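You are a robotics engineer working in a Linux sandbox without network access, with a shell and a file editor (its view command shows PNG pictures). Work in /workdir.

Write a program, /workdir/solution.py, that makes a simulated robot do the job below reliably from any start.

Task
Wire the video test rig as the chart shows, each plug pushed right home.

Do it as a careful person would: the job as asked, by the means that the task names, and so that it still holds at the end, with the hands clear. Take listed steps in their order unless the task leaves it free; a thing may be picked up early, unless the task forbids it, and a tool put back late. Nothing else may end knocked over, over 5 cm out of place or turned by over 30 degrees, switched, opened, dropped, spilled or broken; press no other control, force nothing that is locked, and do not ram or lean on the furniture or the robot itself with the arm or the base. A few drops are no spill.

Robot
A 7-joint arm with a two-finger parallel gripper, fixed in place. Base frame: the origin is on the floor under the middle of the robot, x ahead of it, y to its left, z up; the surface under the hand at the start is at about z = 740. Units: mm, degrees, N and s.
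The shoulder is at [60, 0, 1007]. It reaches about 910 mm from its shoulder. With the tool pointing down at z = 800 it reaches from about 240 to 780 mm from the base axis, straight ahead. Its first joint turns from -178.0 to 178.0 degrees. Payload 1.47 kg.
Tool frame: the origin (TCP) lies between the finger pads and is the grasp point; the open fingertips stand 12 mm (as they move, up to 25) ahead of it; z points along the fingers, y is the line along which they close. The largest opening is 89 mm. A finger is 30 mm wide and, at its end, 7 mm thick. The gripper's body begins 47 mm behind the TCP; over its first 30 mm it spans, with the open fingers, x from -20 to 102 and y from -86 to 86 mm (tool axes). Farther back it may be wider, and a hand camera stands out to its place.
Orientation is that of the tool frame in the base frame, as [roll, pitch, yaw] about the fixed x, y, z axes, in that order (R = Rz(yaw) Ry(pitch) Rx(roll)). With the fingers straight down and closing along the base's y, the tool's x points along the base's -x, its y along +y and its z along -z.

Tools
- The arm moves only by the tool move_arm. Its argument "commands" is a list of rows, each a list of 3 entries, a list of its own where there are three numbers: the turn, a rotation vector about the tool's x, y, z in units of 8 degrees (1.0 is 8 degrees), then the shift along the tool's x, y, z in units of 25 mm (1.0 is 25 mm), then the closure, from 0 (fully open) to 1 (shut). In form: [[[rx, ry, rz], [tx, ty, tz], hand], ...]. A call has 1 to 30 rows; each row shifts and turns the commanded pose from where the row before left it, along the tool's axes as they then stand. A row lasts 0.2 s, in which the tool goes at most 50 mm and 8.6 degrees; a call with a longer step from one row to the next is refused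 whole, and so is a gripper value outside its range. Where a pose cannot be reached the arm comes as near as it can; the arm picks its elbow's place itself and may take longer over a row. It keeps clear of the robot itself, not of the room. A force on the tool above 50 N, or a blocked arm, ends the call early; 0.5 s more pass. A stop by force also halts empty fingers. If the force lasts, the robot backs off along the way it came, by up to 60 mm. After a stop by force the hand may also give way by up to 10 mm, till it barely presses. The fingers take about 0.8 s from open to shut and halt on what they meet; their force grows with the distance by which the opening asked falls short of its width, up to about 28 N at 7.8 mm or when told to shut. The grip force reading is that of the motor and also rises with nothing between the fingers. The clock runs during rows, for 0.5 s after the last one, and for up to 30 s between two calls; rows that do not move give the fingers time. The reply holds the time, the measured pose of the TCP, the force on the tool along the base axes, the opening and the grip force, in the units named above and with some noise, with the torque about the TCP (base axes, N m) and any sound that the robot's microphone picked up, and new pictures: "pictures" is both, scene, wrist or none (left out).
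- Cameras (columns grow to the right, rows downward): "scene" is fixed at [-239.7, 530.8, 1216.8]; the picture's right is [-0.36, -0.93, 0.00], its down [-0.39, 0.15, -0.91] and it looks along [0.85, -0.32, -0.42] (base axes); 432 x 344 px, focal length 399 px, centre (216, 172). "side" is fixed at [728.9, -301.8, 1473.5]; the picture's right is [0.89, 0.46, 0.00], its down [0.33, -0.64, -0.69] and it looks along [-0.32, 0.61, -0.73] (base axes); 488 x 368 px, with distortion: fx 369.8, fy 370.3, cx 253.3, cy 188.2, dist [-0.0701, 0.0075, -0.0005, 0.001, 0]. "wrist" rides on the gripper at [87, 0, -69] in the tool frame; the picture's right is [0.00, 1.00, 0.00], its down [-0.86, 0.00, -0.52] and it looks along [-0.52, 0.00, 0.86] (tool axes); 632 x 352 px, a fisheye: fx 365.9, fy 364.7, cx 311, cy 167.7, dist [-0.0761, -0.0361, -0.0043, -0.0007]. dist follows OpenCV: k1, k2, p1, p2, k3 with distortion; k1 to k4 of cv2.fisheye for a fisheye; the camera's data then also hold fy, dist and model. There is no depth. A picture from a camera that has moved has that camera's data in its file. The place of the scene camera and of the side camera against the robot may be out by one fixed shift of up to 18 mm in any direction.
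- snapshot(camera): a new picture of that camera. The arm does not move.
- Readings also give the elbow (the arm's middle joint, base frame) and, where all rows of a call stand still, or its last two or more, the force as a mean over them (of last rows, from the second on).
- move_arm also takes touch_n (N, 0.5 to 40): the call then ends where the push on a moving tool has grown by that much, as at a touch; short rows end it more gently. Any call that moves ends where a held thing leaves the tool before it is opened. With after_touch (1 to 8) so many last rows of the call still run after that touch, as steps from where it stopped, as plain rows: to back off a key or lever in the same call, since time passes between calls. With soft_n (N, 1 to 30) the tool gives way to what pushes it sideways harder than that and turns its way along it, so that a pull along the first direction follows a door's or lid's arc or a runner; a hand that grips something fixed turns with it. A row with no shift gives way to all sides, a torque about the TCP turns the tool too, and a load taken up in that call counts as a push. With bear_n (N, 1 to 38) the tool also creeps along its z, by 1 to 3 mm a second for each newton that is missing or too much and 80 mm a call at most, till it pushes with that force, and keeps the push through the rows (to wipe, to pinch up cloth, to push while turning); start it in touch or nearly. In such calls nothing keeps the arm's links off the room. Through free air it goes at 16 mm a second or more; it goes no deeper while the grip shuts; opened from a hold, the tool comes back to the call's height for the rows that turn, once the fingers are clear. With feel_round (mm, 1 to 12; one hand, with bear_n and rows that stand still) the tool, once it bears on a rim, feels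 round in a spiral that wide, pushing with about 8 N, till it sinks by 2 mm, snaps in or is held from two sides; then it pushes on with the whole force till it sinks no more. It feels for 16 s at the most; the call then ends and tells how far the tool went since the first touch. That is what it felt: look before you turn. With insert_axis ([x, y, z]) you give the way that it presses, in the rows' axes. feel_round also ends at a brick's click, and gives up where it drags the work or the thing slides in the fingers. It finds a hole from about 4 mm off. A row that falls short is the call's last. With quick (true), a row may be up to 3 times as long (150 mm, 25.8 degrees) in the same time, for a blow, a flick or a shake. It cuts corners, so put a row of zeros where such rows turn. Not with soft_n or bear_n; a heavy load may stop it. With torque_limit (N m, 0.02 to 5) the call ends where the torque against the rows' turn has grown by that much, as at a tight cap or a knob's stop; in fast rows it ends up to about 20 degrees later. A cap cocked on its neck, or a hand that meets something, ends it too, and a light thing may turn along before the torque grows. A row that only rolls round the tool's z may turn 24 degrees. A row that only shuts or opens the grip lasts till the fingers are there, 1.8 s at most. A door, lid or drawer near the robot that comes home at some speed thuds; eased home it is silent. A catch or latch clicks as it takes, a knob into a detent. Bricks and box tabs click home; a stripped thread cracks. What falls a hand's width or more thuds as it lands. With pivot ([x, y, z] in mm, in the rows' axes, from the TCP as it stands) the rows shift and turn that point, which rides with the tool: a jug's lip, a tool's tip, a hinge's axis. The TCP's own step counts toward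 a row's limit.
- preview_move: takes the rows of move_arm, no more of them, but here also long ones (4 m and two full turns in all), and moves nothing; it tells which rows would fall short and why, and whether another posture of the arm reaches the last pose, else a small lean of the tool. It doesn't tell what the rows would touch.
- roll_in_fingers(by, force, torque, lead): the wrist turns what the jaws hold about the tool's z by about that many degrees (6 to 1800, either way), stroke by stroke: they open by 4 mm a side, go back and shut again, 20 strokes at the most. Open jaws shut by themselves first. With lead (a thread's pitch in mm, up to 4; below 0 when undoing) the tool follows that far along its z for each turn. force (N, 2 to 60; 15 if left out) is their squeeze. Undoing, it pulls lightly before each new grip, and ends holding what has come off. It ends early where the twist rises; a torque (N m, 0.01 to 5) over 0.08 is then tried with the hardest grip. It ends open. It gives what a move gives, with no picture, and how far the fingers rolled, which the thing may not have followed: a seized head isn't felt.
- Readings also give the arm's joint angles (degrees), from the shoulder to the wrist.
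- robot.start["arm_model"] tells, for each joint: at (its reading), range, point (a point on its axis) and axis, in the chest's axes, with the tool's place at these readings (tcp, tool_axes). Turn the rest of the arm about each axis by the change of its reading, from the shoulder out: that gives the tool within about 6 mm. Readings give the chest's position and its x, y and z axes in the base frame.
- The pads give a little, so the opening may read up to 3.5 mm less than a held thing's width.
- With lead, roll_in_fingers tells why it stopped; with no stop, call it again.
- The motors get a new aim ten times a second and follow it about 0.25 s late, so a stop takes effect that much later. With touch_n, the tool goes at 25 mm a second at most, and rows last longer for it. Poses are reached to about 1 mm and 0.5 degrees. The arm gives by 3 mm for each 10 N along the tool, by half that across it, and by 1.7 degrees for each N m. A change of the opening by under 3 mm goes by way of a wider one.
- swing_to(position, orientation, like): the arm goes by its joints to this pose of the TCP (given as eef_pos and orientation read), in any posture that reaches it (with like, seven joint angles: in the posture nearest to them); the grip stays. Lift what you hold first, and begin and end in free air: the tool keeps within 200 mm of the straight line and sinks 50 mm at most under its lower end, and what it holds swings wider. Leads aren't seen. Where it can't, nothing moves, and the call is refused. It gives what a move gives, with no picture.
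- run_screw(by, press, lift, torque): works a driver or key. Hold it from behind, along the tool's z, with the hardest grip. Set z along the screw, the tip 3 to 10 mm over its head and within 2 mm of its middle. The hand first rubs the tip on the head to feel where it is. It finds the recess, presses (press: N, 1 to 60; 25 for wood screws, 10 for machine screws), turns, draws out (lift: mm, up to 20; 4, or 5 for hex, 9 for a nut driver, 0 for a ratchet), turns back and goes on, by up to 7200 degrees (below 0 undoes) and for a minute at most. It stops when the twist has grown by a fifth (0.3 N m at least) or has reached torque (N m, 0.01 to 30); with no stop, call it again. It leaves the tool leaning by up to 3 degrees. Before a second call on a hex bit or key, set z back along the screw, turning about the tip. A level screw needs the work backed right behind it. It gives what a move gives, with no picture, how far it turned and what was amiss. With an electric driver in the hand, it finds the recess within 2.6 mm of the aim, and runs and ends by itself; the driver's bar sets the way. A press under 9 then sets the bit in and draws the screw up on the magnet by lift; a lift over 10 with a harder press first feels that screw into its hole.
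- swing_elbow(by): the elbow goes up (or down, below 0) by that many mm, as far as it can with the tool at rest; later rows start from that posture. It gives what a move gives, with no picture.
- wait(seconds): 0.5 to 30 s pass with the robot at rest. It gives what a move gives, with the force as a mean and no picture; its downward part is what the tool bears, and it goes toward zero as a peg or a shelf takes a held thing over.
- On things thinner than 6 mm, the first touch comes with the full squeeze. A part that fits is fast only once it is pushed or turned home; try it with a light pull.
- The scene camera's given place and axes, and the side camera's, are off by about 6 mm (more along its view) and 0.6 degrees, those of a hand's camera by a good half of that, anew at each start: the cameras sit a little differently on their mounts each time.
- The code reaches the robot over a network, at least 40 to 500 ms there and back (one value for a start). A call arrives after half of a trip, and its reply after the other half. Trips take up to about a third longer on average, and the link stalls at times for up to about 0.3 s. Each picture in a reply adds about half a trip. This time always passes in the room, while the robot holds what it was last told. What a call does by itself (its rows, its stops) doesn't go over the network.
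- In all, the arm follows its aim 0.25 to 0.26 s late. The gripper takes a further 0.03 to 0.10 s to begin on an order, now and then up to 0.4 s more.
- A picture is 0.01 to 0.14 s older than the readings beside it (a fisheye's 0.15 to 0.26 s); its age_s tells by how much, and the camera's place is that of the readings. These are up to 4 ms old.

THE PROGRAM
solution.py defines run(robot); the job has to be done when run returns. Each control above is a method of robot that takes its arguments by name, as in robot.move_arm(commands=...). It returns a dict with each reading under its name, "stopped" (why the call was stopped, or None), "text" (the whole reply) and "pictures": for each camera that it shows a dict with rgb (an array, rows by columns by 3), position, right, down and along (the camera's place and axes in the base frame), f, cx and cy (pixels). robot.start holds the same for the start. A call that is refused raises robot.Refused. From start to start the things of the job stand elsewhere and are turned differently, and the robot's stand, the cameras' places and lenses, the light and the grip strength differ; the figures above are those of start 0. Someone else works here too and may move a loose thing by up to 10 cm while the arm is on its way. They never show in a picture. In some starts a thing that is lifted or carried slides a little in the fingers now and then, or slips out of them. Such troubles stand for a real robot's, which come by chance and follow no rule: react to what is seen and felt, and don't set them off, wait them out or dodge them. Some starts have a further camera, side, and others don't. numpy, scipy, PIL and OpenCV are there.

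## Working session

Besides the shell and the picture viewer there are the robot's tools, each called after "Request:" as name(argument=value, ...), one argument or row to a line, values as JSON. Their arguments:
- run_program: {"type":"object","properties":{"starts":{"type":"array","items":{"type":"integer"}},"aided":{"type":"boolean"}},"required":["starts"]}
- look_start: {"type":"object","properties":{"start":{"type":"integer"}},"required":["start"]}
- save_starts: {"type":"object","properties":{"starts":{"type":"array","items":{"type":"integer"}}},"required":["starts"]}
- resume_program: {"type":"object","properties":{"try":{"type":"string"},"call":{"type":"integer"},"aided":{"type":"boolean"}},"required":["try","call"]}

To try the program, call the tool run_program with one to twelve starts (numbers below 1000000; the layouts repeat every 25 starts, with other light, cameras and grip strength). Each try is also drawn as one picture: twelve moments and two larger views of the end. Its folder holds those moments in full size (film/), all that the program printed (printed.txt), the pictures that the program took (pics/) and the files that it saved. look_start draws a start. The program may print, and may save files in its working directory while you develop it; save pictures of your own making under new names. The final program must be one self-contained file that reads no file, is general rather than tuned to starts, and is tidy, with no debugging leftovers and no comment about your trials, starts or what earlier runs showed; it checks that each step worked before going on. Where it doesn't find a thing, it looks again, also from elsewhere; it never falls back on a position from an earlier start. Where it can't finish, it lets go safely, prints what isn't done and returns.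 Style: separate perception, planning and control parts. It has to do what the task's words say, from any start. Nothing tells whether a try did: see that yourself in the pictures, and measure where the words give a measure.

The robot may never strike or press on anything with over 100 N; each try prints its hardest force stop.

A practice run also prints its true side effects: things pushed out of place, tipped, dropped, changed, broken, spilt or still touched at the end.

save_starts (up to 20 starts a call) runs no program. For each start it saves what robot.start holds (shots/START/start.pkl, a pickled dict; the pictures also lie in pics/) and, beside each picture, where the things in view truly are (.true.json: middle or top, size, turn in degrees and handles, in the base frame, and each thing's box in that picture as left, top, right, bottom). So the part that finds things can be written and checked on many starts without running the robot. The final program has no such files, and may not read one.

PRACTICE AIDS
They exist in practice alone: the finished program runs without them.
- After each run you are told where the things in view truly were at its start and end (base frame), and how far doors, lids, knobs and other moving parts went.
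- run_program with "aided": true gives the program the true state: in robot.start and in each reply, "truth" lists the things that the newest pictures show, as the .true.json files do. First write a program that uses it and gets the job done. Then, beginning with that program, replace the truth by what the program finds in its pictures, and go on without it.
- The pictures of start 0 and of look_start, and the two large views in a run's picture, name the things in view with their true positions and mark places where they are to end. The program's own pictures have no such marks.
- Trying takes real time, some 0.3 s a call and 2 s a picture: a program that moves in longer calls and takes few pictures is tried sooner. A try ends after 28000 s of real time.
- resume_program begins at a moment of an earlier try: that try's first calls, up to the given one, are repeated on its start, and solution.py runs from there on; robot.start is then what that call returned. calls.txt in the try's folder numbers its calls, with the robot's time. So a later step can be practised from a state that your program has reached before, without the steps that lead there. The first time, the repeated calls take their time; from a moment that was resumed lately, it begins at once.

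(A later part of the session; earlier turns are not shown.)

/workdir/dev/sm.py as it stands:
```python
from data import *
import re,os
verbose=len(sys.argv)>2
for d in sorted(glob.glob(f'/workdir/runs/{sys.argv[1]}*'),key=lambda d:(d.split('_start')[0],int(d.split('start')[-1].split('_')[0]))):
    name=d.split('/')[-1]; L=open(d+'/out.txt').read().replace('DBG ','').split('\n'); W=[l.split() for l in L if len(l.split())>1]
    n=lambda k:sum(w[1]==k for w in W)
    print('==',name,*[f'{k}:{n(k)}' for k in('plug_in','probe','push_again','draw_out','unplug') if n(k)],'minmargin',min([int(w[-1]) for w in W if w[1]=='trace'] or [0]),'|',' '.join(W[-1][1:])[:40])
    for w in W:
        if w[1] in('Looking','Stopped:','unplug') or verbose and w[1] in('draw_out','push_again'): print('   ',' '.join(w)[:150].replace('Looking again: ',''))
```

```bash
cd /workdir/dev; python3 sm.py 010 v
```

```text
== 010_start5 plug_in:11 probe:17 push_again:8 draw_out:3 minmargin 16 | Not done: POWER 5 V, POWER 12 V.
    [234] push_again 7
    [253] push_again 8
    [270] draw_out R [218.8 -21.3 14.8] az 42.4 p -36.5
    [288] push_again 9
    [305] push_again 9
    [322] draw_out R [339.9 -61. 6.5] az 29.3 p 0.0
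    [380] push_again 5
    [398] draw_out R [447.9 -19.3 80.4] az 90.7 p -19.2
    [405] the fingers shut to 0.0 mm, which is not a cable's width.
    [415] push_again 5
    [432] push_again 9
    [436] the fingers stopped 3 mm short of their place.
    [449] the plug is no longer where it was seen.
    [459] push_again 5
    [463] the fingers stopped 4 mm short of their place.
== 010_start7 plug_in:11 probe:25 push_again:1 draw_out:10 minmargin 36 | Not done: CONTROLLER VTX.
    [238] draw_out Y [ 326.1 -104.2 9.2] az 47.1 p -11.0
    [305] the pin did not find the hole.
    [317] draw_out Y [226.8 -77.2 13.9] az 116.5 p -32.1
    [335] draw_out Y [214.9 -28.7 10.1] az 144.0 p -14.9
    [342] the fingers shut to 0.0 mm, which is not a cable's width.
    [352] draw_out Y [215.3 -29.1 10.1] az 144.2 p -15.1
    [359] the fingers shut to 0.0 mm, which is not a cable's width.
    [369] draw_out Y [216.1 -26.3 10.4] az 144.5 p -16.2
    [376] the fingers shut to 0.2 mm, which is not a cable's width.
    [388] draw_out Y [217.8 -26.9 10.1] az 143.1 p -14.9
    [395] the fingers shut to 0.1 mm, which is not a cable's width.
    [407] push_again 0
    [424] draw_out Y [217.8 -27.1 10. ] az 143.8 p -14.7
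    [431] the fingers shut to 0.3 mm, which is not a cable's width.
    [443] draw_out Y [218. -27.2 9.7] az 143.4 p -13.4
    [450] the fingers shut to 0.1 mm, which is not a cable's width.
    [462] draw_out Y [217.8 -27.3 10.1] az 143.4 p -15.0
    [469] the fingers shut to 0.0 mm, which is not a cable's width.
    [479] draw_out Y [217.7 -27.2 10.5] az 143.1 p -16.8
    [503] the fingers stopped 3 mm short of their place.
== 010_start8 plug_in:10 probe:12 minmargin 29 | The rig is wired as the chart shows, wit
== 010_start9 plug_in:13 probe:12 push_again:6 draw_out:2 minmargin 25 | The rig is wired as the chart shows, wit
    [117] push_again 8
    [157] push_again 8
    [161] the fingers stopped 3 mm short of their place.
    [177] the fingers stopped 3 mm short of their place.
    [258] push_again 7
    [275] push_again 8
    [279] the fingers stopped 3 mm short of their place.
    [295] the fingers stopped 3 mm short of their place.
    [311] the fingers stopped 3 mm short of their place.
    [323] draw_out R [495.9 -79.1 6.5] az 47.0 p 0.0
    [341] push_again 8
    [383] draw_out R [ 186.8 -108.2 6.5] az 136.0 p 0.0
    [424] push_again 8
== 010_start10 plug_in:12 probe:25 push_again:6 draw_out:4 minmargin 36 | Not done: CONTROLLER CAM.
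    [181] push_again 1
    [198] push_again 1
    [215] push_again 1
    [234] push_again 1
    [250] push_again 1
    [319] draw_out Y [270.1 -49.7 6.5] az 118.4 p 0.0
    [337] draw_out Y [ 319.8 -129.2 6.5] az 135.8 p 0.0
    [361] the fingers stopped 4 mm short of their place.
    [380] the fingers shut to 0.0 mm, which is not a plug's width.
    [392] draw_out Y [ 506.5 -268.1 6.5] az -119.2 p 0.0
    [416] the fingers stopped 3 mm short of their place.
    [426] push_again 9
    [483] draw_out Y [-22.8 -54.9 8.7] az 119.2 p -9.0
== 010_start11 plug_in:14 probe:9 push_again:6 draw_out:2 minmargin 24 | Not done: CAMERA DC IN, POWER 9 V, TRANS
    [29] the fingers stopped 3 mm short of their place.
    [87] push_again 8
    [130] push_again 5
    [247] the fingers stopped 3 mm short of their place.
    [257] push_again 8
    [261] the fingers stopped 3 mm short of their place.
    [271] push_again 8
    [275] the fingers stopped 3 mm short of their place.
    [291] the fingers stopped 4 mm short of their place.
    [307] the fingers stopped 5 mm short of their place.
    [317] push_again 8
    [321] the fingers stopped 5 mm short of their place.
    [337] the fingers stopped 7 mm short of their place.
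    [347] push_again 2
    [351] the fingers stopped 4 mm short of their place.
    [361] draw_out R [ 406.3 -184.9 6.5] az 96.5 p 0.0
    [385] the fingers stopped 7 mm short of their place.
    [401] the fingers stopped 6 mm short of their place.
    [411] draw_out R [ 377.5 -185. 6.5] az 98.4 p 0.0
== 010_start12 plug_in:12 probe:18 push_again:2 draw_out:8 minmargin 24 | Not done: CAMERA DC IN.
    [239] draw_out R [209.5 -55.8 6.5] az 95.7 p 0.0
    [257] draw_out R [207. -59.3 6.5] az 78.3 p 0.0
    [275] draw_out Y [ 338.2 -123.8 6.5] az 27.7 p 0.0
    [295] push_again 0
    [339] draw_out R [204.3 -54.4 6.5] az 64.3 p 0.0
    [357] push_again 5
    [400] draw_out R [ 92.7 -49.5 6.5] az 124.0 p 0.0
    [418] draw_out R [ 147.2 -123.2 6.5] az 132.1 p 0.0
    [436] draw_out R [ 215.8 -179. 6.5] az 153.4 p 0.0
    [460] the fingers stopped 3 mm short of their place.
    [476] the fingers stopped 3 mm short of their place.
    [486] draw_out R [ 216.9 -228.6 6.5] az -180.1 p 0.0
== 010_start13 plug_in:11 probe:11 push_again:1 draw_out:2 minmargin 78 | The rig is wired as the chart shows, wit
    [79] the fingers stopped 3 mm short of their place.
    [233] push_again 2
    [250] draw_out R [237.5 -90.9 6.5] az 58.2 p 0.0
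    [293] draw_out R [121.9 -79.7 6.5] az 51.9 p 0.0
```

```bash
cd /workdir && ls -la . src dev && wc -l src/*.py && cat build.sh && cat src/a_head.py
```

```text
.:
total 108
drwxr-xr-x 10 agent agent  4096 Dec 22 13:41 .
drwxr-xr-x 22 root  root   4096 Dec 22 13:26 ..
drwxr-xr-x  2 agent agent  4096 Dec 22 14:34 __pycache__
-rwxr-xr-x  1 agent agent   418 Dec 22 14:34 build.sh
drwxr-xr-x  3 agent agent  4096 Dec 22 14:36 dev
drwxr-xr-x  2 agent agent  4096 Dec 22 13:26 pics
drwxr-xr-x 34 agent agent  4096 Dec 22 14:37 runs
drwxr-xr-x 30 agent agent  4096 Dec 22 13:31 shots
-rw-r--r--  1 agent agent 64440 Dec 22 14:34 solution.py
drwxr-xr-x  2 agent agent  4096 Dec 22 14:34 src
drwxr-xr-x  3 agent agent  4096 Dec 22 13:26 start0
drwxr-xr-x  2 agent agent  4096 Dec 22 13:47 view

dev:
total 168
drwxr-xr-x  3 agent agent  4096 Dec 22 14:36 .
drwxr-xr-x 10 agent agent  4096 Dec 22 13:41 ..
drwxr-xr-x  2 agent agent  4096 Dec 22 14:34 __pycache__
-rw-r--r--  1 agent agent  2931 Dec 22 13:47 cal.pkl
-rw-r--r--  1 agent agent   924 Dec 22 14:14 calls.py
-rw-r--r--  1 agent agent  1870 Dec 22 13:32 cam.py
-rw-r--r--  1 agent agent  4287 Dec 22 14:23 data.py
-rw-r--r--  1 agent agent  2113 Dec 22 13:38 lib0.py
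-rw-r--r--  1 agent agent   790 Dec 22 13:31 montage.py
-rw-r--r--  1 agent agent   474 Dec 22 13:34 pics.py
-rw-r--r--  1 agent agent   476 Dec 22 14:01 pv.py
-rw-r--r--  1 agent agent  1839 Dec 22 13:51 recorder.py
-rw-r--r--  1 agent agent   741 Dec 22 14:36 sm.py
-rw-r--r--  1 agent agent 62601 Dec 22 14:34 sol.py
-rw-r--r--  1 agent agent   185 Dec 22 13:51 story.py
-rw-r--r--  1 agent agent  2371 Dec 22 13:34 t1.py
-rw-r--r--  1 agent agent  1082 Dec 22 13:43 t2.py
-rw-r--r--  1 agent agent  1608 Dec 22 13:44 t3.py
-rw-r--r--  1 agent agent   573 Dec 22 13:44 t4.py
-rw-r--r--  1 agent agent   890 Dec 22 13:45 t5.py
-rw-r--r--  1 agent agent   483 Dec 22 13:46 t6.py
-rw-r--r--  1 agent agent   854 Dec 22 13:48 t7.py
-rw-r--r--  1 agent agent  1606 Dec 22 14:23 t8.py
-rw-r--r--  1 agent agent   845 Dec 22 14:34 t9.py
-rw-r--r--  1 agent agent  1320 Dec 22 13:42 task_gather.py
-rw-r--r--  1 agent agent  2847 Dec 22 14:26 task_ins.py

src:
total 84
drwxr-xr-x  2 agent agent  4096 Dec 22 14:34 .
drwxr-xr-x 10 agent agent  4096 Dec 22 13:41 ..
-rw-r--r--  1 agent agent  5187 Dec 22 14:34 a_head.py
-rw-r--r--  1 agent agent 13186 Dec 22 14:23 b_camera.py
-rw-r--r--  1 agent agent 13208 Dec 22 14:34 c_bench.py
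-rw-r--r--  1 agent agent  9918 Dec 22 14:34 d_plan.py
-rw-r--r--  1 agent agent 11464 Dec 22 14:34 f_control.py
-rw-r--r--  1 agent agent  9638 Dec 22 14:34 g_job.py
  150 src/a_head.py
  268 src/b_camera.py
  280 src/c_bench.py
  194 src/d_plan.py
  261 src/f_control.py
  208 src/g_job.py
 1361 total
#!/bin/bash
# usage: build.sh final | dev | lib | <task file>
cd /workdir
case "$1" in
 final) cat src/*.py | grep -v DBG | python3 -c "import sys,re; print(re.sub(r'\n{4,}','\n\n\n',sys.stdin.read()).rstrip())" > solution.py;;
 dev) cat src/*.py dev/recorder.py > solution.py;;
 lib) ;;
 *) cat src/*.py "$1" dev/recorder.py > solution.py;;
esac
cat src/*.py > dev/sol.py
python3 -m py_compile solution.py dev/sol.py
"""Wire the video test rig as its chart shows.

The hand camera finds the rig, is calibrated on the sockets and the fingertips,
reads the chart and traces the leads.  The plugs then go in one at a time, in an
order that keeps the cables off the plugs that are still loose, and the bench is
surveyed again after every move.  Units: mm, degrees, N.
"""
import itertools
from collections import Counter
from dataclasses import dataclass, replace
from functools import cache, cached_property

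import cv2
import numpy as np
from scipy import ndimage
from scipy.optimize import least_squares
from scipy.spatial import cKDTree
from scipy.spatial.transform import Rotation

# =============================================================================
# The hardware
# =============================================================================

RED, YELLOW = 0, 1
COLOUR_NAMES = ("red", "yellow")

BENCH_Z = 740.0
SHOULDER = np.array([60.0, 0.0, 1007.0])

# The rig's sockets from left to right: name, colour, place along the front.
SOCKETS = (
    ("CAMERA VIDEO", YELLOW, 0), ("CAMERA DC IN", RED, 40),
    ("CONTROLLER CAM", YELLOW, 110), ("CONTROLLER DC IN", RED, 150), ("CONTROLLER VTX", YELLOW, 190),
    ("POWER 5 V", RED, 260), ("POWER 12 V", RED, 300), ("POWER 9 V", RED, 340),
    ("TRANSMITTER VIDEO", YELLOW, 410), ("TRANSMITTER DC IN", RED, 450),
)
SOCKET_NAMES = [name for name, _, _ in SOCKETS]
SOCKET_COLOURS = np.array([colour for _, colour, _ in SOCKETS])
SOCKET_X = np.array([x for _, _, x in SOCKETS], float)
SOCKET_HEIGHT = 40.0
RING_RADIUS = 7.5
CHART_DOT_HEIGHT = 170.0

PLUG_LENGTH, PLUG_WIDTH = 28.0, 13.0
PIN_LENGTH = (10.0, 14.0)
BOOT_LENGTH = 10.0
CABLE_RADIUS, CABLE_LENGTH, CABLE_STEP = 2.0, 360.0, 5.0

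FULL_OPENING = 89.0
FINGER_HALF_WIDTH, FINGER_THICKNESS = 15.0, 7.0
CAMERA_IN_TOOL = np.array([87.0, 0.0, -69.0])
CAMERA_SQUINT = 31.0


def fingertip_reach(opening):
    """How far the fingertips stand ahead of the TCP; the fingers swing on links."""
    return float(np.interp(opening, [0, 14, 22, 31, 45, 67, 89], [25.3, 25.3, 25.1, 24.6, 23.1, 19.0, 12.0]))


def finger_corners(opening, side):
    """The corners of a wedge that holds the finger on this side (-1 or 1), in the tool's frame."""
    tip = fingertip_reach(opening)
    return np.array([[x, side * (opening / 2 + out), tip - back] for x in (-FINGER_HALF_WIDTH, FINGER_HALF_WIDTH)
                     for out, back in ((0, 0), (FINGER_THICKNESS + 1, 0), (0, 55), (22, 55))])


# =============================================================================
# Geometry
# =============================================================================

UP = np.array([0.0, 0.0, 1.0])


def direction(azimuth, pitch=0.0):
    """Unit vector(s) with this azimuth, raised by pitch."""
    a, p = np.broadcast_arrays(np.radians(azimuth), np.radians(pitch))
    return np.stack([np.cos(a) * np.cos(p), np.sin(a) * np.cos(p), np.sin(p)], -1)


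def azimuth_of(vector):
    return np.degrees(np.arctan2(vector[..., 1], vector[..., 0]))


def wrap(angle):
    return (angle + 180.0) % 360.0 - 180.0


def turn(rotvec):
    return Rotation.from_rotvec(rotvec, degrees=True).as_matrix()


def grid(*axes):
    """All combinations of the axes' values, as an array of points."""
    return np.stack(np.meshgrid(*axes, indexing="ij"), -1).astype(float)


@dataclass
class Pose:
    """A rigid frame: its origin, and its axes as columns."""
    origin: np.ndarray
    axes: np.ndarray

    def apply(self, points):
        return np.asarray(points, float) @ self.axes.T + self.origin

    def local(self, points):
        return (np.asarray(points, float) - self.origin) @ self.axes

    def __matmul__(self, other):
        return Pose(self.apply(other.origin), self.axes @ other.axes)

    def inverse(self):
        return Pose(-self.origin @ self.axes, self.axes.T)

    def shifted(self, shift):
        return Pose(self.origin + shift, self.axes)


def nudge(six):
    """The pose given by a shift and a rotation vector."""
    return Pose(np.array(six[:3], float), turn(six[3:]))


def level_pose(x, y, z, yaw):
    return nudge([x, y, z, 0.0, 0.0, yaw])


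def tool_axes(azimuth, tilt):
    """Fingers down and leaning towards azimuth by tilt, with the camera on that side."""
    x, z = direction(azimuth, tilt), direction(azimuth, tilt - 90.0)
    return np.column_stack([x, np.cross(z, x), z])


def viewpoint(eye, azimuth, tilt):
    """The tool pose that puts the hand camera at eye."""
    axes = tool_axes(azimuth, tilt)
    return Pose(np.asarray(eye, float) - axes @ CAMERA_IN_TOOL, axes)


# The rig's frame: the origin is on the bench under the first socket, x runs along the
# row of sockets, y into them and z up.  Once the rig is found, all work is done in it.
INWARD = 90.0
SOCKET_PLACES = np.column_stack([SOCKET_X, np.zeros(len(SOCKETS)), np.full(len(SOCKETS), SOCKET_HEIGHT)])

# Boxes (least and greatest corner) round the board, the modules, what sits on them and the antenna.
RIG_BOXES = np.array([[[-48, -12, 0], [498, 90, 14]], [[-24, -2, 0], [476, 75, 78]],
                      [[-10, 12, 0], [476, 62, 106]], [[440, 34, 0], [464, 58, 140]]], float)
BENCH_EDGE_Y = -295.0
```

```bash
cd /workdir && cat src/f_control.py
```

```text
# =============================================================================
# Control: the arm
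# =============================================================================

class Trouble(Exception):
    """A step did not go as it should."""


class Arm:
    """Moves the tool through poses given in a working frame, and takes pictures in that frame."""

    MAX_ROWS = 30
    TURN_UNIT, SHIFT_UNIT = 8.0, 25.0

    def __init__(self, robot):
        self.robot = robot
        self.frame = nudge(np.zeros(6))
        self.reply = robot.start
        self.aim = self._measured()
        self.camera_seat = self.aim.inverse() @ View(robot.start["pictures"]["wrist"]).pose
        self.closure = float(np.clip(1 - self.opening / FULL_OPENING, 0, 1))

    def _measured(self):
        axes = Rotation.from_euler("xyz", self.reply["orientation"], degrees=True).as_matrix()
        return Pose(np.array(self.reply["eef_pos"], float), axes)

    @property
    def pose(self):
        return self.frame.inverse() @ self._measured()

    @property
    def opening(self):
        return self.reply["opening"]

    @property
    def force(self):
        return np.array(self.reply.get("mean force", self.reply["wrist_force"])) @ self.frame.axes

    def heard(self, sound):
        return any(line.startswith("heard") and sound in line for line in self.reply["text"].splitlines())

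    def _rest(self, count):
        return [[[0, 0, 0], [0, 0, 0], self.closure]] * count

    def _rows(self, poses, step, turn_step=TURN_UNIT):
        """Rows that lead from the commanded pose through the poses in straight lines."""
        rows, here = [], self.aim
        for pose in poses:
            leg = here.inverse() @ self.frame @ pose
            spin = Rotation.from_matrix(leg.axes).as_rotvec(degrees=True)
            count = int(np.ceil(max(np.linalg.norm(leg.origin) / step, np.linalg.norm(spin) / turn_step, 1)))
            for k in range(count):
                shift = leg.origin @ turn(spin * k / count) / count
                rows.append([(spin / count / self.TURN_UNIT).tolist(), (shift / self.SHIFT_UNIT).tolist(),
                             self.closure])
            here = self.frame @ pose
        return rows

    def _send(self, rows, **options):
        """One call of move_arm; tells whether all its rows ran as asked."""
        self.reply = self.robot.move_arm(commands=rows, **options)
        done = not self.reply["stopped"] and "out of reach" not in self.reply["text"]
        if not done:
            self.aim = self._measured()
        return done

    def reaches(self, *poses):
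        return "short" not in self.robot.preview_move(commands=self._rows(poses, 100.0, 30.0))["text"]

    def move(self, *poses, step=40.0, picture=False, **options):
        """Go through the poses, by step at most in a row; tells whether the tool got there."""
        rows = self._rows(poses, step) + self._rest(int(picture))
        while len(rows) > self.MAX_ROWS:
            if not self._send(rows[:self.MAX_ROWS - 5], **options):
                return False
            rows = rows[self.MAX_ROWS - 5:]
        if not self._send(rows, pictures="wrist" if picture else "none", **options):
            return False
        self.aim = self.frame @ poses[-1]
        return True

    def swing(self, pose):
        """Go to a pose high over the bench by the joints, ending with the elbow up."""
        target = self.frame @ pose
        bearing = float(azimuth_of(target.origin - SHOULDER))
        roll = float(wrap(bearing - azimuth_of(target.axes[:, 0])))
        orientation = Rotation.from_matrix(target.axes).as_euler("xyz", degrees=True)
        try:
            self.reply = self.robot.swing_to(position=target.origin.tolist(), orientation=orientation.tolist(),
                                             like=[bearing, 0, 0, 110, 0, 55, roll])
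        except self.robot.Refused:
            return self.move(pose)
        self.aim = self._measured()
        return not self.reply["stopped"]

    def is_contorted(self):
        """Whether the arm has drifted far from the posture with the elbow up."""
        joints = self.reply["joint angles"]
        return abs(joints[2]) > 50 or abs(joints[4]) > 80 or joints[5] < 0

    def set_opening(self, opening, picture=False):
        self.closure = float(np.clip(1 - opening / FULL_OPENING, 0, 1))
        self._send(self._rest(1), pictures="wrist" if picture else "none")

    def view(self):
        """The hand camera's picture from where the tool stands."""
        if "wrist" not in self.reply["pictures"]:
            self._send(self._rest(1), pictures="wrist")
        view = View(self.reply["pictures"]["wrist"])
        view.mount(self.pose, self.camera_seat, self.opening)
        return view

    def look(self, pose):
        """A picture from this pose in free air, or from as near to it as the arm gets."""
        if not self.move(pose, picture=True) and not self.reply["stopped"] and pose.origin[2] > 180:
            self.swing(pose)
        return self.view()

    def room_views(self):
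        """New pictures of the fixed cameras, in the base frame."""
        names = [name for name in self.robot.start["pictures"] if name != "wrist"]
        return [View(self.robot.snapshot(camera=name)["pictures"][name]) for name in names]


# =============================================================================
# Control: handling plugs
# =============================================================================

CARRY_HEIGHT = 72.0
PUSH_FORCE = 22.0

# Where the pin is tried round a socket's middle (to the right, up), in order.
PROBES = ((0, 0), (0, 2), (0, -2), (1.8, 1), (-1.8, 1), (1.8, -1), (-1.8, -1), (0, 4), (0, -4), (0, 6),
          (1.8, 3), (-1.8, 3), (1.8, -3), (-1.8, -3), (0, -6))


class Hold:
    """A plug between the fingers, which shut on it here."""

    def __init__(self, arm, plug):
        arm.set_opening(0, picture=True)
        if abs(arm.opening - PLUG_WIDTH) > 1.6:
            raise Trouble(f"the fingers shut to {arm.opening:.1f} mm, which is not a plug's width")
        self.arm, tool = arm, arm.pose
        centre = tool.apply(tool.local(plug.centre) * [1, 0, 1])
        plug = replace(plug, centre=centre, azimuth=azimuth_of(tool.axes[:, 0]))
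        self.ends = end_shifts(arm.view(), plug)
        print("DBG hold", arm.opening, self.ends, arm.force)
        along = min(self.ends, key=abs)
        self.ends -= along
        self.taken = replace(plug, centre=centre + along * plug.heading)
        self.in_tool = tool.inverse() @ self.taken.pose

    @property
    def plug(self):
        return self.taken.placed(self.arm.pose @ self.in_tool)

    def tool_for(self, plug):
        """The tool's pose that brings the held plug to this one's place."""
        return plug.pose @ self.in_tool.inverse()

    def check_grip(self):
        if abs(self.arm.opening - PLUG_WIDTH) > 2.0:
            raise Trouble("the plug has slipped out of the fingers")

    def slide(self):
        """How far the plug's rear and front edge have moved in the picture since it was taken."""
        self.check_grip()
        return end_shifts(self.arm.view(), self.plug) - self.ends


def come_down(arm, grasp):
    """Lower the open fingers gently from above the grasp."""
    arm.set_opening(grasp.opening)
    arm.move(grasp.pose.shifted(45 * UP), step=20)
    arm.move(grasp.pose.shifted(6 * UP), grasp.pose.shifted(3 * UP), grasp.pose, step=5, touch_n=5)
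    miss = np.linalg.norm(arm.pose.origin - grasp.pose.origin)
    if miss > 2.5:
        raise Trouble(f"the fingers stopped {miss:.0f} mm short of their place")


def carry(hold, target, draw_back=0.0):
    """Lift the held plug over the other leads and bring it down to the target."""
    arm, plug = hold.arm, hold.plug
    free = arm.pose.shifted(2 * UP - draw_back * direction(plug.azimuth))
    end = hold.tool_for(target)
    arrived = (arm.move(free, free.shifted(15 * UP), step=8)
               and arm.move(free.shifted((CARRY_HEIGHT - plug.centre[2]) * UP),
                            end.shifted((CARRY_HEIGHT - target.centre[2]) * UP), end, step=18, picture=True))
    hold.check_grip()
    if not arrived:
        raise Trouble("the plug could not be carried all the way")


def push_home(hold):
    """Push a plug whose pin is in its socket as far as it goes; tells whether it was heard to snap in."""
    arm = hold.arm
    arm.move(arm.pose.shifted([0, 7 - hold.plug.nose[1], 0]), step=1.0, touch_n=PUSH_FORCE, picture=True)
    snapped = arm.heard("snap")
    print("DBG push", snapped, hold.plug.nose, arm.force, bool(arm.reply["stopped"]), end_shifts(arm.view(), hold.plug) - hold.ends)
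    if arm.force[1] < -6:
        arm.move(arm.pose.shifted([0, -0.5, 0]), picture=True)
    return snapped


def insert(hold, socket):
    """Probe lightly for the socket's hole, then push; tells whether the plug was heard to snap in."""
    arm, pin = hold.arm, PIN_LENGTH[SOCKET_COLOURS[socket]]
    for right, up in PROBES:
        outside, inside = (hold.tool_for(seated_plug(socket, gap)).shifted([right, 0, up]) for gap in (pin + 3, 4.5))
        arm.move(arm.pose.shifted([0, outside.origin[1] - arm.pose.origin[1], 0]), outside, step=8)
        arm.move(inside, step=1.5, touch_n=5, picture=True)
        slid = hold.slide()[0]
        plug = hold.plug
        print("DBG probe", right, up, plug.nose - SOCKET_PLACES[socket], arm.force, round(slid, 1))
        if abs(slid) > 3:
            raise Trouble("the plug has slid in the fingers")
        if plug.tip[1] + slid > 2.3:
            # A hole that is felt too high or too low means that the plug sits askew in the fingers.
            rise = plug.tip[2] - SOCKET_HEIGHT
            if abs(rise) > 1.5:
                pivot = level_pose(*plug.tip, 0.0)
                angle = np.degrees((rise - np.sign(rise)) / (PLUG_LENGTH / 2 + pin))
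                arm.move(pivot @ nudge([0, 0, 0, angle, 0, 0]) @ pivot.inverse() @ arm.pose)
            snapped = push_home(hold)
            if snapped or seating_gap([arm.view()], socket) < 6.5:
                return snapped
    raise Trouble("the pin did not find the hole")


def let_go(arm, opening=26.0):
    """Open the fingers a little and draw them away upward."""
    arm.set_opening(opening)
    away = arm.pose.shifted(-30 * arm.pose.axes[:, 2])
    arm.move(away, away.shifted(max(150 - away.origin[2], 0) * UP), step=20)


def lay_down(hold, spot):
    """Take the held plug away from the rig and set it on the bench."""
    arm = hold.arm
    if hold.plug.tip[1] > -15:
        arm.move(arm.pose.shifted([0, -15 - hold.plug.tip[1], 0]), step=3)
    carry(hold, replace(spot, centre=spot.centre + 20 * UP))
    arm.move(hold.tool_for(spot), step=3, touch_n=4)


def drag(arm, grasp, shift):
    """Pinch a cable and draw it over the bench."""
    arm.move(grasp.pose.shifted(110 * UP))
    arm.set_opening(grasp.opening)
    arm.move(grasp.pose.shifted(45 * UP), step=20)
    if arm.move(grasp.pose.shifted(5 * UP), step=5, touch_n=5):
        arm.move(grasp.pose, step=1, touch_n=2)
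    arm.set_opening(0, picture=True)
    print("DBG pinch", arm.opening, arm.pose.origin - grasp.pose.origin, arm.force)
    if not 1.0 < arm.opening < 6.0:
        raise Trouble(f"the fingers shut to {arm.opening:.1f} mm, which is not a cable's width")
    lifted = grasp.pose.shifted(6 * UP)
    arm.move(lifted, lifted.shifted(shift), step=5, touch_n=8, picture=True)
```

```bash
cd /workdir && cat src/g_job.py
```

```text
# =============================================================================
# The job
# =============================================================================

# Places of the hand camera in the rig's frame, each with the tool's azimuth and tilt.
OVERVIEW = ([225, -130, 330], INWARD, 38)
CALIBRATION_SPOTS = (([225, -80, 230], 90, 22), ([230, -110, 230], 165, 12), ([30, -110, 230], 165, 12),
                     ([20, -150, 300], 75, 36), ([220, -110, 230], 15, 12), ([420, -110, 230], 15, 12),
                     ([430, -150, 300], 105, 36))
CHART_SPOTS = (([225, 0, 450], 90, 54), ([100, 0, 450], 90, 52), ([350, 0, 450], 90, 52), ([225, 80, 470], 90, 58),
               ([225, -60, 450], 90, 56))
SURVEY_SPOTS = ([([x, -50, 310], INWARD, 18) for x in (20, 225, 430)]
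                + [([x, -170, 330], INWARD, 24) for x in (470, 310, 140, -20)])
SEARCH_SPOTS = (([-80, -110, 300], 70, 24), ([120, -110, 260], 110, 20), ([225, -240, 330], 90, 15),
                ([340, -110, 260], 70, 20), ([520, -110, 300], 110, 24))


def locate_rig(arm):
    """Find the rig, calibrate the hand camera on it and make its frame the arm's working frame."""
    bearing = likely_bearing(arm.room_views())
    for aside, radius in itertools.product((0, -25, 25, -55, 55), (440, 360, 520)):
        eye = [*SHOULDER[:2], BENCH_Z + 420] + radius * direction(bearing + aside)
        arm.swing(viewpoint(eye, bearing + aside, 40))
        rig = find_rig(arm.view())
        if rig is None:
            continue
        views = [arm.look(rig @ viewpoint(*OVERVIEW))]
        rig = find_rig(views[0])
        if rig is None:
            continue
        views += [arm.look(rig @ viewpoint(*spot)) for spot in CALIBRATION_SPOTS]
        rig, seat, misfit = calibrate(rig, arm.camera_seat, views)
        print("DBG rig", rig.origin, azimuth_of(rig.axes[:, 1]), seat.origin, misfit)
        if misfit < 0.4:
            arm.frame, arm.camera_seat = rig, seat
            NOTES.append(("cal", rig, seat))  # DBG
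            return
    raise Trouble("the rig was not found")


def study_chart(arm):
    for spot in CHART_SPOTS:
        wiring = read_chart(arm.look(viewpoint(*spot)))
        if wiring:
            return wiring
    raise Trouble("the chart could not be read")


def show(plug):  # DBG
    return "%s %s az %.1f p %.1f" % ("RY"[plug.colour], plug.centre.round(1), plug.azimuth, plug.pitch)  # DBG


class Wiring:
    """Surveys the bench and does the next useful thing, until the rig is wired as the chart says."""

    MAX_STEPS = 22

    def __init__(self, arm, lines):
        self.arm, self.lines = arm, lines
        self.trackers = [LeadTracker(RED), LeadTracker(YELLOW)]
        self.leads, self.sockets = [], {}
        self.gaps = {}        # by socket: how far its plug was last seen to stand out
        self.home_gaps = {}   # by socket: the same just after its plug was pushed home
        self.just_pushed = None
        self.failures = Counter()

    def survey(self):
        """Look at all leads and find the socket for each plug."""
        arm = self.arm
        arm.set_opening(FULL_OPENING)
        if arm.is_contorted():
            arm.move(viewpoint(*OVERVIEW))
            arm.swing(viewpoint(*SURVEY_SPOTS[1]))
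        for spots in (SURVEY_SPOTS, (*SEARCH_SPOTS, *SURVEY_SPOTS), (*SEARCH_SPOTS, *SURVEY_SPOTS)):
            views = [arm.look(viewpoint(*spot)) for spot in spots]
            bench = BenchMap(views)
            found = [tracker.find_leads(bench) for tracker in self.trackers]
            NOTES.append(("survey", now(), len(views), found))  # DBG
            if None not in found:
                break
        else:
            raise Trouble("not all plugs are to be seen")
        self.leads = sum(found, [])
        self.sockets = assign_sockets(self.leads, self.lines)
        self.gaps = {plug.socket: seating_gap(views, plug.socket) for plug in self.sockets if plug.socket is not None}
        self.home_gaps = {socket: gap for socket, gap in self.home_gaps.items() if socket in self.gaps}
        if self.gaps.get(self.just_pushed, np.inf) < 2.0:
            self.home_gaps[self.just_pushed] = self.gaps[self.just_pushed]
        self.just_pushed = None
        print("DBG gaps", " ".join("%d:%.1f" % item for item in sorted(self.gaps.items())))

    def is_home(self, socket):
        return socket in self.home_gaps and self.gaps[socket] < self.home_gaps[socket] + 1.0

    def open_sockets(self):
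        """The sockets that do not yet have the right plug right home."""
        right = {socket for plug, socket in self.sockets.items() if plug.socket == socket and self.is_home(socket)}
        return [socket for socket in range(len(SOCKETS)) if socket not in right]

    def look_closely(self, plug):
        """A loose plug's exact pose, from two pictures just above it."""
        above = hold_pose(replace(plug, pitch=0.0)).shifted(75 * UP)
        views = [self.arm.look(above.shifted(aside * above.axes[:, 1])) for aside in (-45, 30)]
        seen, _ = fit_plug(plug, views, (3, 3, 4, 6, 10))
        shown = fit_plug(seen, views[-1:], (0.3, 0.3, 0.1, 0.5, 0.1))[1]
        print("DBG close", show(seen), round(shown, 2))
        if shown < 0.65 or np.linalg.norm(seen.centre[:2] - plug.centre[:2]) > 5:
            raise Trouble("the plug is no longer where it was seen")
        return rested(seen)

    def plug_in(self, plug):
        arm, socket = self.arm, self.sockets[plug]
        print("DBG plug_in", show(plug), "->", socket)
        seen = self.look_closely(plug)
        plug.centre, plug.azimuth, plug.pitch = seen.centre, seen.azimuth, seen.pitch
        grasp = plan_grasp(plug, self.leads)
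        print("DBG grasp", plug.pose.local(grasp.pose.origin) - plug.pose.local(hold_pose(plug).origin), grasp.opening, round(grasp.room, 1), round(way_out(plug, self.leads)))
        come_down(arm, grasp)
        hold = Hold(arm, plug)
        try:
            carry(hold, seated_plug(socket, PIN_LENGTH[plug.colour] + 18), way_out(plug, self.leads))
            print("DBG carried", hold.slide(), arm.opening, arm.force)
            if np.abs(hold.slide()).min() > 2.0:
                raise Trouble("the plug has slid in the fingers")
            if insert(hold, socket):
                self.just_pushed = socket
        except Trouble:
            if arm.opening > CABLE_RADIUS:
                lay_down(hold, free_spot(plug, hold.plug.centre, self.leads))
            raise
        finally:
            self.trackers[plug.colour].note_move(plug, hold.plug)

    def take_seated(self, socket):
        plug = seated_plug(socket, max(self.gaps[socket], 0.0))
        self.arm.move(hold_pose(plug).shifted(90 * UP))
        come_down(self.arm, Grasp(hold_pose(plug, ahead=-1.0, raised=-3.0), 24.0, 0.0))
        return Hold(self.arm, plug)

    def push_again(self, socket):
        print("DBG push_again", socket)
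        push_home(self.take_seated(socket))
        self.just_pushed = socket

    def unplug(self, plug):
        print("DBG unplug", plug.socket)
        hold = self.take_seated(plug.socket)
        lay_down(hold, free_spot(plug, plug.centre, self.leads))
        self.trackers[plug.colour].note_move(plug, hold.plug)

    def draw_out(self, plug):
        """Draw a plug that the fingers cannot get at into the open."""
        print("DBG draw_out", show(plug))
        self.failures[self.sockets[plug]] = 0
        for grasp, shift in plan_drags(plug, self.leads):
            if self.arm.reaches(grasp.pose.shifted(110 * UP), grasp.pose, grasp.pose.shifted(shift)):
                print("DBG drag", grasp.pose.origin, round(grasp.room, 1), shift)
                return drag(self.arm, grasp, shift)
        raise Trouble("a lead is out of reach")

    def fetch_next(self):
        """Plug in the loose plug that is best taken now, or draw one out if none can be taken."""
        costs = order_costs(self.leads, self.sockets)
        grasps = {plug: plan_grasp(plug, self.leads) for plug in costs}
        queue = sorted(costs, key=lambda plug: costs[plug] + 0.1 * max(1.0 - grasps[plug].room, 0))
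        for plug in queue:
            pose, socket = grasps[plug].pose, self.sockets[plug]
            if grasps[plug].room > -1.0 and self.failures[socket] < 2 and self.arm.reaches(pose.shifted(75 * UP), pose):
                self.failures[socket] += 1
                return self.plug_in(plug)
        return self.draw_out(queue[0])

    def take_step(self):
        misplaced = [plug for plug, socket in self.sockets.items() if plug.socket not in (None, socket)]
        proud = [socket for socket in self.gaps if not self.is_home(socket)]
        try:
            if misplaced:
                self.unplug(misplaced[0])
            elif proud:
                self.push_again(proud[0])
            else:
                self.fetch_next()
        except Trouble as trouble:
            print(f"Looking again: {trouble}.")
        let_go(self.arm)

    def finish(self):
        self.survey()
        for _ in range(self.MAX_STEPS):
            if not self.open_sockets():
                return
            self.take_step()
            self.survey()


def run(robot):
    arm, job = Arm(robot), None
    try:
        locate_rig(arm)
        job = Wiring(arm, study_chart(arm))
        job.finish()
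    except (Trouble, robot.Refused) as trouble:
        print(f"Stopped: {trouble}.")
    left = job.open_sockets() if job else range(len(SOCKETS))
    if left:
        print("Not done: " + ", ".join(SOCKET_NAMES[socket] for socket in left) + ".")
    else:
        print("The rig is wired as the chart shows, with every plug home.")
```

```bash
cd /workdir && cat src/d_plan.py
```

```text
# =============================================================================
# Planning: which plug goes where, and when
# =============================================================================

def assign_sockets(leads, wiring):
    """The socket for each plug, so that as little as possible is carried or pulled out again."""
    def effort(plug, socket):
        if plug.colour != SOCKET_COLOURS[socket]:
            return np.inf
        return np.sum((plug.centre - seated_plug(socket).centre) ** 2) + 1e6 * (plug.socket not in (None, socket))

    def total(moves):
        return sum(effort(*move) for move in moves)

    def fitted(lead, line):
        return min((list(zip(lead.plugs, ends)) for ends in (line, line[::-1])), key=total)

    return dict(min((sum(map(fitted, leads, lines), []) for lines in itertools.permutations(wiring)), key=total))


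def hanging_cable(first, second):
    """Roughly how a cable comes to lie between two plugs, seen from above."""
    t = np.linspace(0, 1, round(CABLE_LENGTH / CABLE_STEP))[:, None]
    a, b, out_a, out_b = first.tail[:2], second.tail[:2], -first.heading[:2], -second.heading[:2]
    bulge = np.arange(10.0, 300.0, 10.0)[:, None, None]
    curves = ((1 - t) ** 2 * ((1 + 2 * t) * a + 3 * t * bulge * out_a)
              + t ** 2 * ((3 - 2 * t) * b + 3 * (1 - t) * bulge * out_b))
    lengths = np.linalg.norm(np.diff(curves, axis=1), axis=-1).sum(1)
    return curves[np.abs(lengths - CABLE_LENGTH).argmin()]


def order_costs(leads, sockets):
    """For each loose plug: how much cable will lie in the fingers' way in all, at best, if it goes in next."""
    loose = frozenset(plug for plug in sockets if plug.socket is None)

    @cache
    def cover(plug, lead, moved):
        if moved:
            ends = [seated_plug(sockets[end]) if end in moved else end for end in lead.plugs]
            lead = Lead(lead.plugs, hanging_cable(*ends))
        cable = lead.cable_from(plug)[20:] if plug in lead.plugs else lead.cable
        distance = np.linalg.norm(cable[:, :2] - plug.centre[:2], axis=1).min()
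        return np.exp(-(distance / (35.0 if moved else 18.0)) ** 2)

    @cache
    def cost(plug, done):
        now = sum(cover(plug, lead, done.intersection(lead.plugs)) for lead in leads)
        return now + min((cost(other, done | {plug}) for other in loose - done - {plug}), default=0.0)

    return {plug: cost(plug, frozenset()) for plug in sockets if plug in loose}


# =============================================================================
# Planning: where the fingers go
# =============================================================================

PLUG_TILT, CABLE_TILT = 25.0, 12.0


@dataclass
class Grasp:
    """A pose of the tool, the opening to come down with, and how far the fingers stay from other things."""
    pose: Pose
    opening: float
    room: float


def lead_of(plug, leads):
    return next(lead for lead in leads if plug in lead.plugs)


def cable_balls(cable):
    """A cable as balls (x, y, z, radius); what is seen close to the bench lies on it."""
    points = np.concatenate([cable, (cable[1:] + cable[:-1]) / 2])
    heights = np.where(points[:, 2] < 2.2 * CABLE_RADIUS, CABLE_RADIUS, points[:, 2])
    return np.column_stack([points[:, :2], heights, np.full(len(points), CABLE_RADIUS)])


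def plug_balls(plug):
    along = np.arange(-22.0, PLUG_LENGTH / 2 + PIN_LENGTH[plug.colour] - 1, 2.0)
    return np.column_stack([plug.centre + np.outer(along, plug.heading), np.where(abs(along) < 11, 7.0, 3.0)])


def clutter(leads, plug, own_steps):
    """All that lies about, as balls, but for this plug and the first steps of its cable."""
    cables = [lead.cable_from(plug)[own_steps:] if plug in lead.plugs else lead.cable for lead in leads]
    others = [other for lead in leads for other in lead.plugs if other is not plug]
    return np.concatenate([*map(cable_balls, cables), *map(plug_balls, others)])


def finger_room(pose, opening, balls):
    """How far the balls keep from fingers that come straight down to this pose and shut; negative if they meet."""
    heel = pose.apply([-FINGER_HALF_WIDTH, 0, fingertip_reach(opening)])
    x, y, z = level_pose(*heel, azimuth_of(pose.axes[:, 0])).local(balls[:, :3]).T
    sin, cos = pose.axes[2, 0], -pose.axes[2, 2]
    beside = np.abs(y) - opening / 2 - FINGER_THICKNESS - 0.5 - 0.2 * np.maximum(z - 10, 0)
    below, behind, ahead = x * sin - z * cos, -x * cos - z * sin, x - 2 * FINGER_HALF_WIDTH * cos
    return (np.max([beside, below + 1.5, behind, ahead], 0) - balls[:, 3]).min()


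def clear_of_rig(pose):
    """Whether the fingers, the gripper's body and the camera keep off the rig."""
    fingers = grid([-15, 0, 15], [-21, 0, 21], [0, 25])
    body = grid([-20, 0, 25], np.linspace(-86, 86, 11), [-47])
    camera = grid(np.linspace(25, 102, 6), np.linspace(-60, 60, 8), [-47])
    points = pose.apply(np.concatenate([part.reshape(-1, 3) for part in (fingers, body, camera)]))
    return not ((points[:, None] > RIG_BOXES[:, 0]) & (points[:, None] < RIG_BOXES[:, 1])).all(-1).any()


def hold_pose(plug, ahead=0.0, aside=0.0, raised=0.0):
    """The tool's pose to hold a plug with its nose ahead of the fingertips and its underside below them."""
    axes = tool_axes(0.0, PLUG_TILT)
    toe, heel = (axes @ [x, 0, fingertip_reach(PLUG_WIDTH)] for x in (FINGER_HALF_WIDTH, -FINGER_HALF_WIDTH))
    origin = [PLUG_LENGTH / 2 - 4.0 + ahead - toe[0], aside, 2.0 + raised - PLUG_WIDTH / 2 - heel[2]]
    return plug.pose @ Pose(np.array(origin), axes)


def plan_grasp(plug, leads):
    """The best grasp of a loose plug."""
    balls = clutter(leads, plug, 7)
    options = []
    for ahead, raised, (opening, aside) in itertools.product(
            (0, -3, -6), (0, 2), ((24, 0), (21, 1.5), (21, -1.5), (18, 0))):
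        pose = hold_pose(plug, ahead, aside, raised)
        room = finger_room(pose, opening, balls) if clear_of_rig(pose) else -np.inf
        options.append((min(room, 2.0) + 0.25 * ahead - 0.4 * raised + 0.15 * opening, Grasp(pose, opening, room)))
    return max(options, key=lambda option: option[0])[1]


def way_out(plug, leads):
    """How far a held plug has to be drawn back before it can rise without hooking a cable."""
    x, y, z = plug.pose.local(clutter(leads, plug, 7)[:, :3]).T
    length = PLUG_LENGTH / 2 + PIN_LENGTH[plug.colour] + 5
    return (length + 3 - x[(x > 0) & (x < length) & (np.abs(y) < 9) & (z > 0)]).max(initial=0.0)


def elbow_room(centres, headings, balls):
    """How far plugs at these places would lie from the balls, seen from above."""
    points = centres[:, None, :2] + np.array([-25, -10, 5, 20])[:, None] * headings[:, None, :2]
    return cKDTree(balls[:, :2]).query(points)[0].min(1)


def free_spot(plug, near, leads):
    """Where to lay a held plug down so that it is easy to take again."""
    lead = lead_of(plug, leads)
    spots = grid(near[0] + np.arange(-90, 91, 10), np.arange(-170, -69, 10), [PLUG_WIDTH / 2]).reshape(-1, 3)
    room = elbow_room(spots, direction(np.full(len(spots), INWARD)), clutter(leads, plug, len(lead.cable) // 2))
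    stretch = np.maximum(np.linalg.norm(spots - lead.mate_of(plug).centre, axis=1) - 220, 0)
    best = (np.minimum(room, 25) - 0.05 * np.linalg.norm(spots - near, axis=1) - 0.2 * stretch).argmax()
    return Plug(plug.colour, spots[best], INWARD)


def trailed(chain, shifts):
    """Where a chain of points ends up when its last point is drawn along each of the shifts."""
    links = np.linalg.norm(np.diff(chain, axis=0), axis=1)
    chains = np.repeat(chain[None], len(shifts), 0)
    for _ in range(12):
        chains[:, -1] += shifts / 12
        for k in reversed(range(len(links))):
            link = chains[:, k] - chains[:, k + 1]
            chains[:, k] = chains[:, k + 1] + link * links[k] / np.linalg.norm(link, axis=1, keepdims=True)
    return chains


def plan_drags(plug, leads):
    """Ways to draw a plug into the open by its cable, best first: a grasp of the cable and a shift."""
    lead = lead_of(plug, leads)
    cable, mate = lead.cable_from(plug), lead.mate_of(plug)
    options = []
    for k in range(3, 32, 2):
        onward = azimuth_of(cable[k + 2] - cable[k - 2])
        axes = tool_axes(INWARD + (onward - INWARD + 90) % 180 - 90, CABLE_TILT)
        heel = [*cable[k, :2], max(cable[k, 2] - 8, 0)] - 8 * direction(azimuth_of(axes[:, 0]))
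        pose = Pose(heel - axes @ [-FINGER_HALF_WIDTH, 0, fingertip_reach(0)], axes)
        if not clear_of_rig(pose) or heel[1] < BENCH_EDGE_Y + 10:
            continue
        grasp = Grasp(pose, 14.0, finger_room(pose, 14.0, np.concatenate([clutter(leads, plug, k + 8), plug_balls(plug)])))
        turns, lengths = grid(np.arange(-90, 91, 15), [30, 50, 75, 100]).reshape(-1, 2).T
        shifts = lengths[:, None] * direction(onward + turns)
        chains = trailed(np.vstack([plug.centre, cable[:k + 1]])[:, :2], shifts[:, :2])
        centres, azimuths = chains[:, 0], azimuth_of(chains[:, 0] - chains[:, 1])
        balls = clutter(leads, plug, k + 20)
        on_the_way = np.array([min(finger_room(pose.shifted(share * shift + 6 * UP), 4.0, balls)
                                   for share in (0.25, 0.5, 0.75, 1.0)) for shift in shifts])
        slack = CABLE_LENGTH - k * CABLE_STEP - np.linalg.norm(chains[:, -1] - mate.tail[:2], axis=1)
        merit = (np.minimum(elbow_room(centres, direction(azimuths), balls), 26)
                 + 3 * min(grasp.room, 2) + 0.5 * np.minimum(on_the_way, 0) - 0.04 * lengths - 0.25 * k
                 - 0.15 * np.maximum(np.abs(wrap(azimuths - INWARD)) - 50, 0)
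                 - 0.5 * np.maximum(centres[:, 1] + 65, 0)
                 - np.maximum(BENCH_EDGE_Y + 30 - chains[:, -1, 1], 0) - np.maximum(40 - slack, 0))
        options.append((merit.max(), grasp, shifts[merit.argmax()]))
    return [option[1:] for option in sorted(options, key=lambda option: -option[0])]
```

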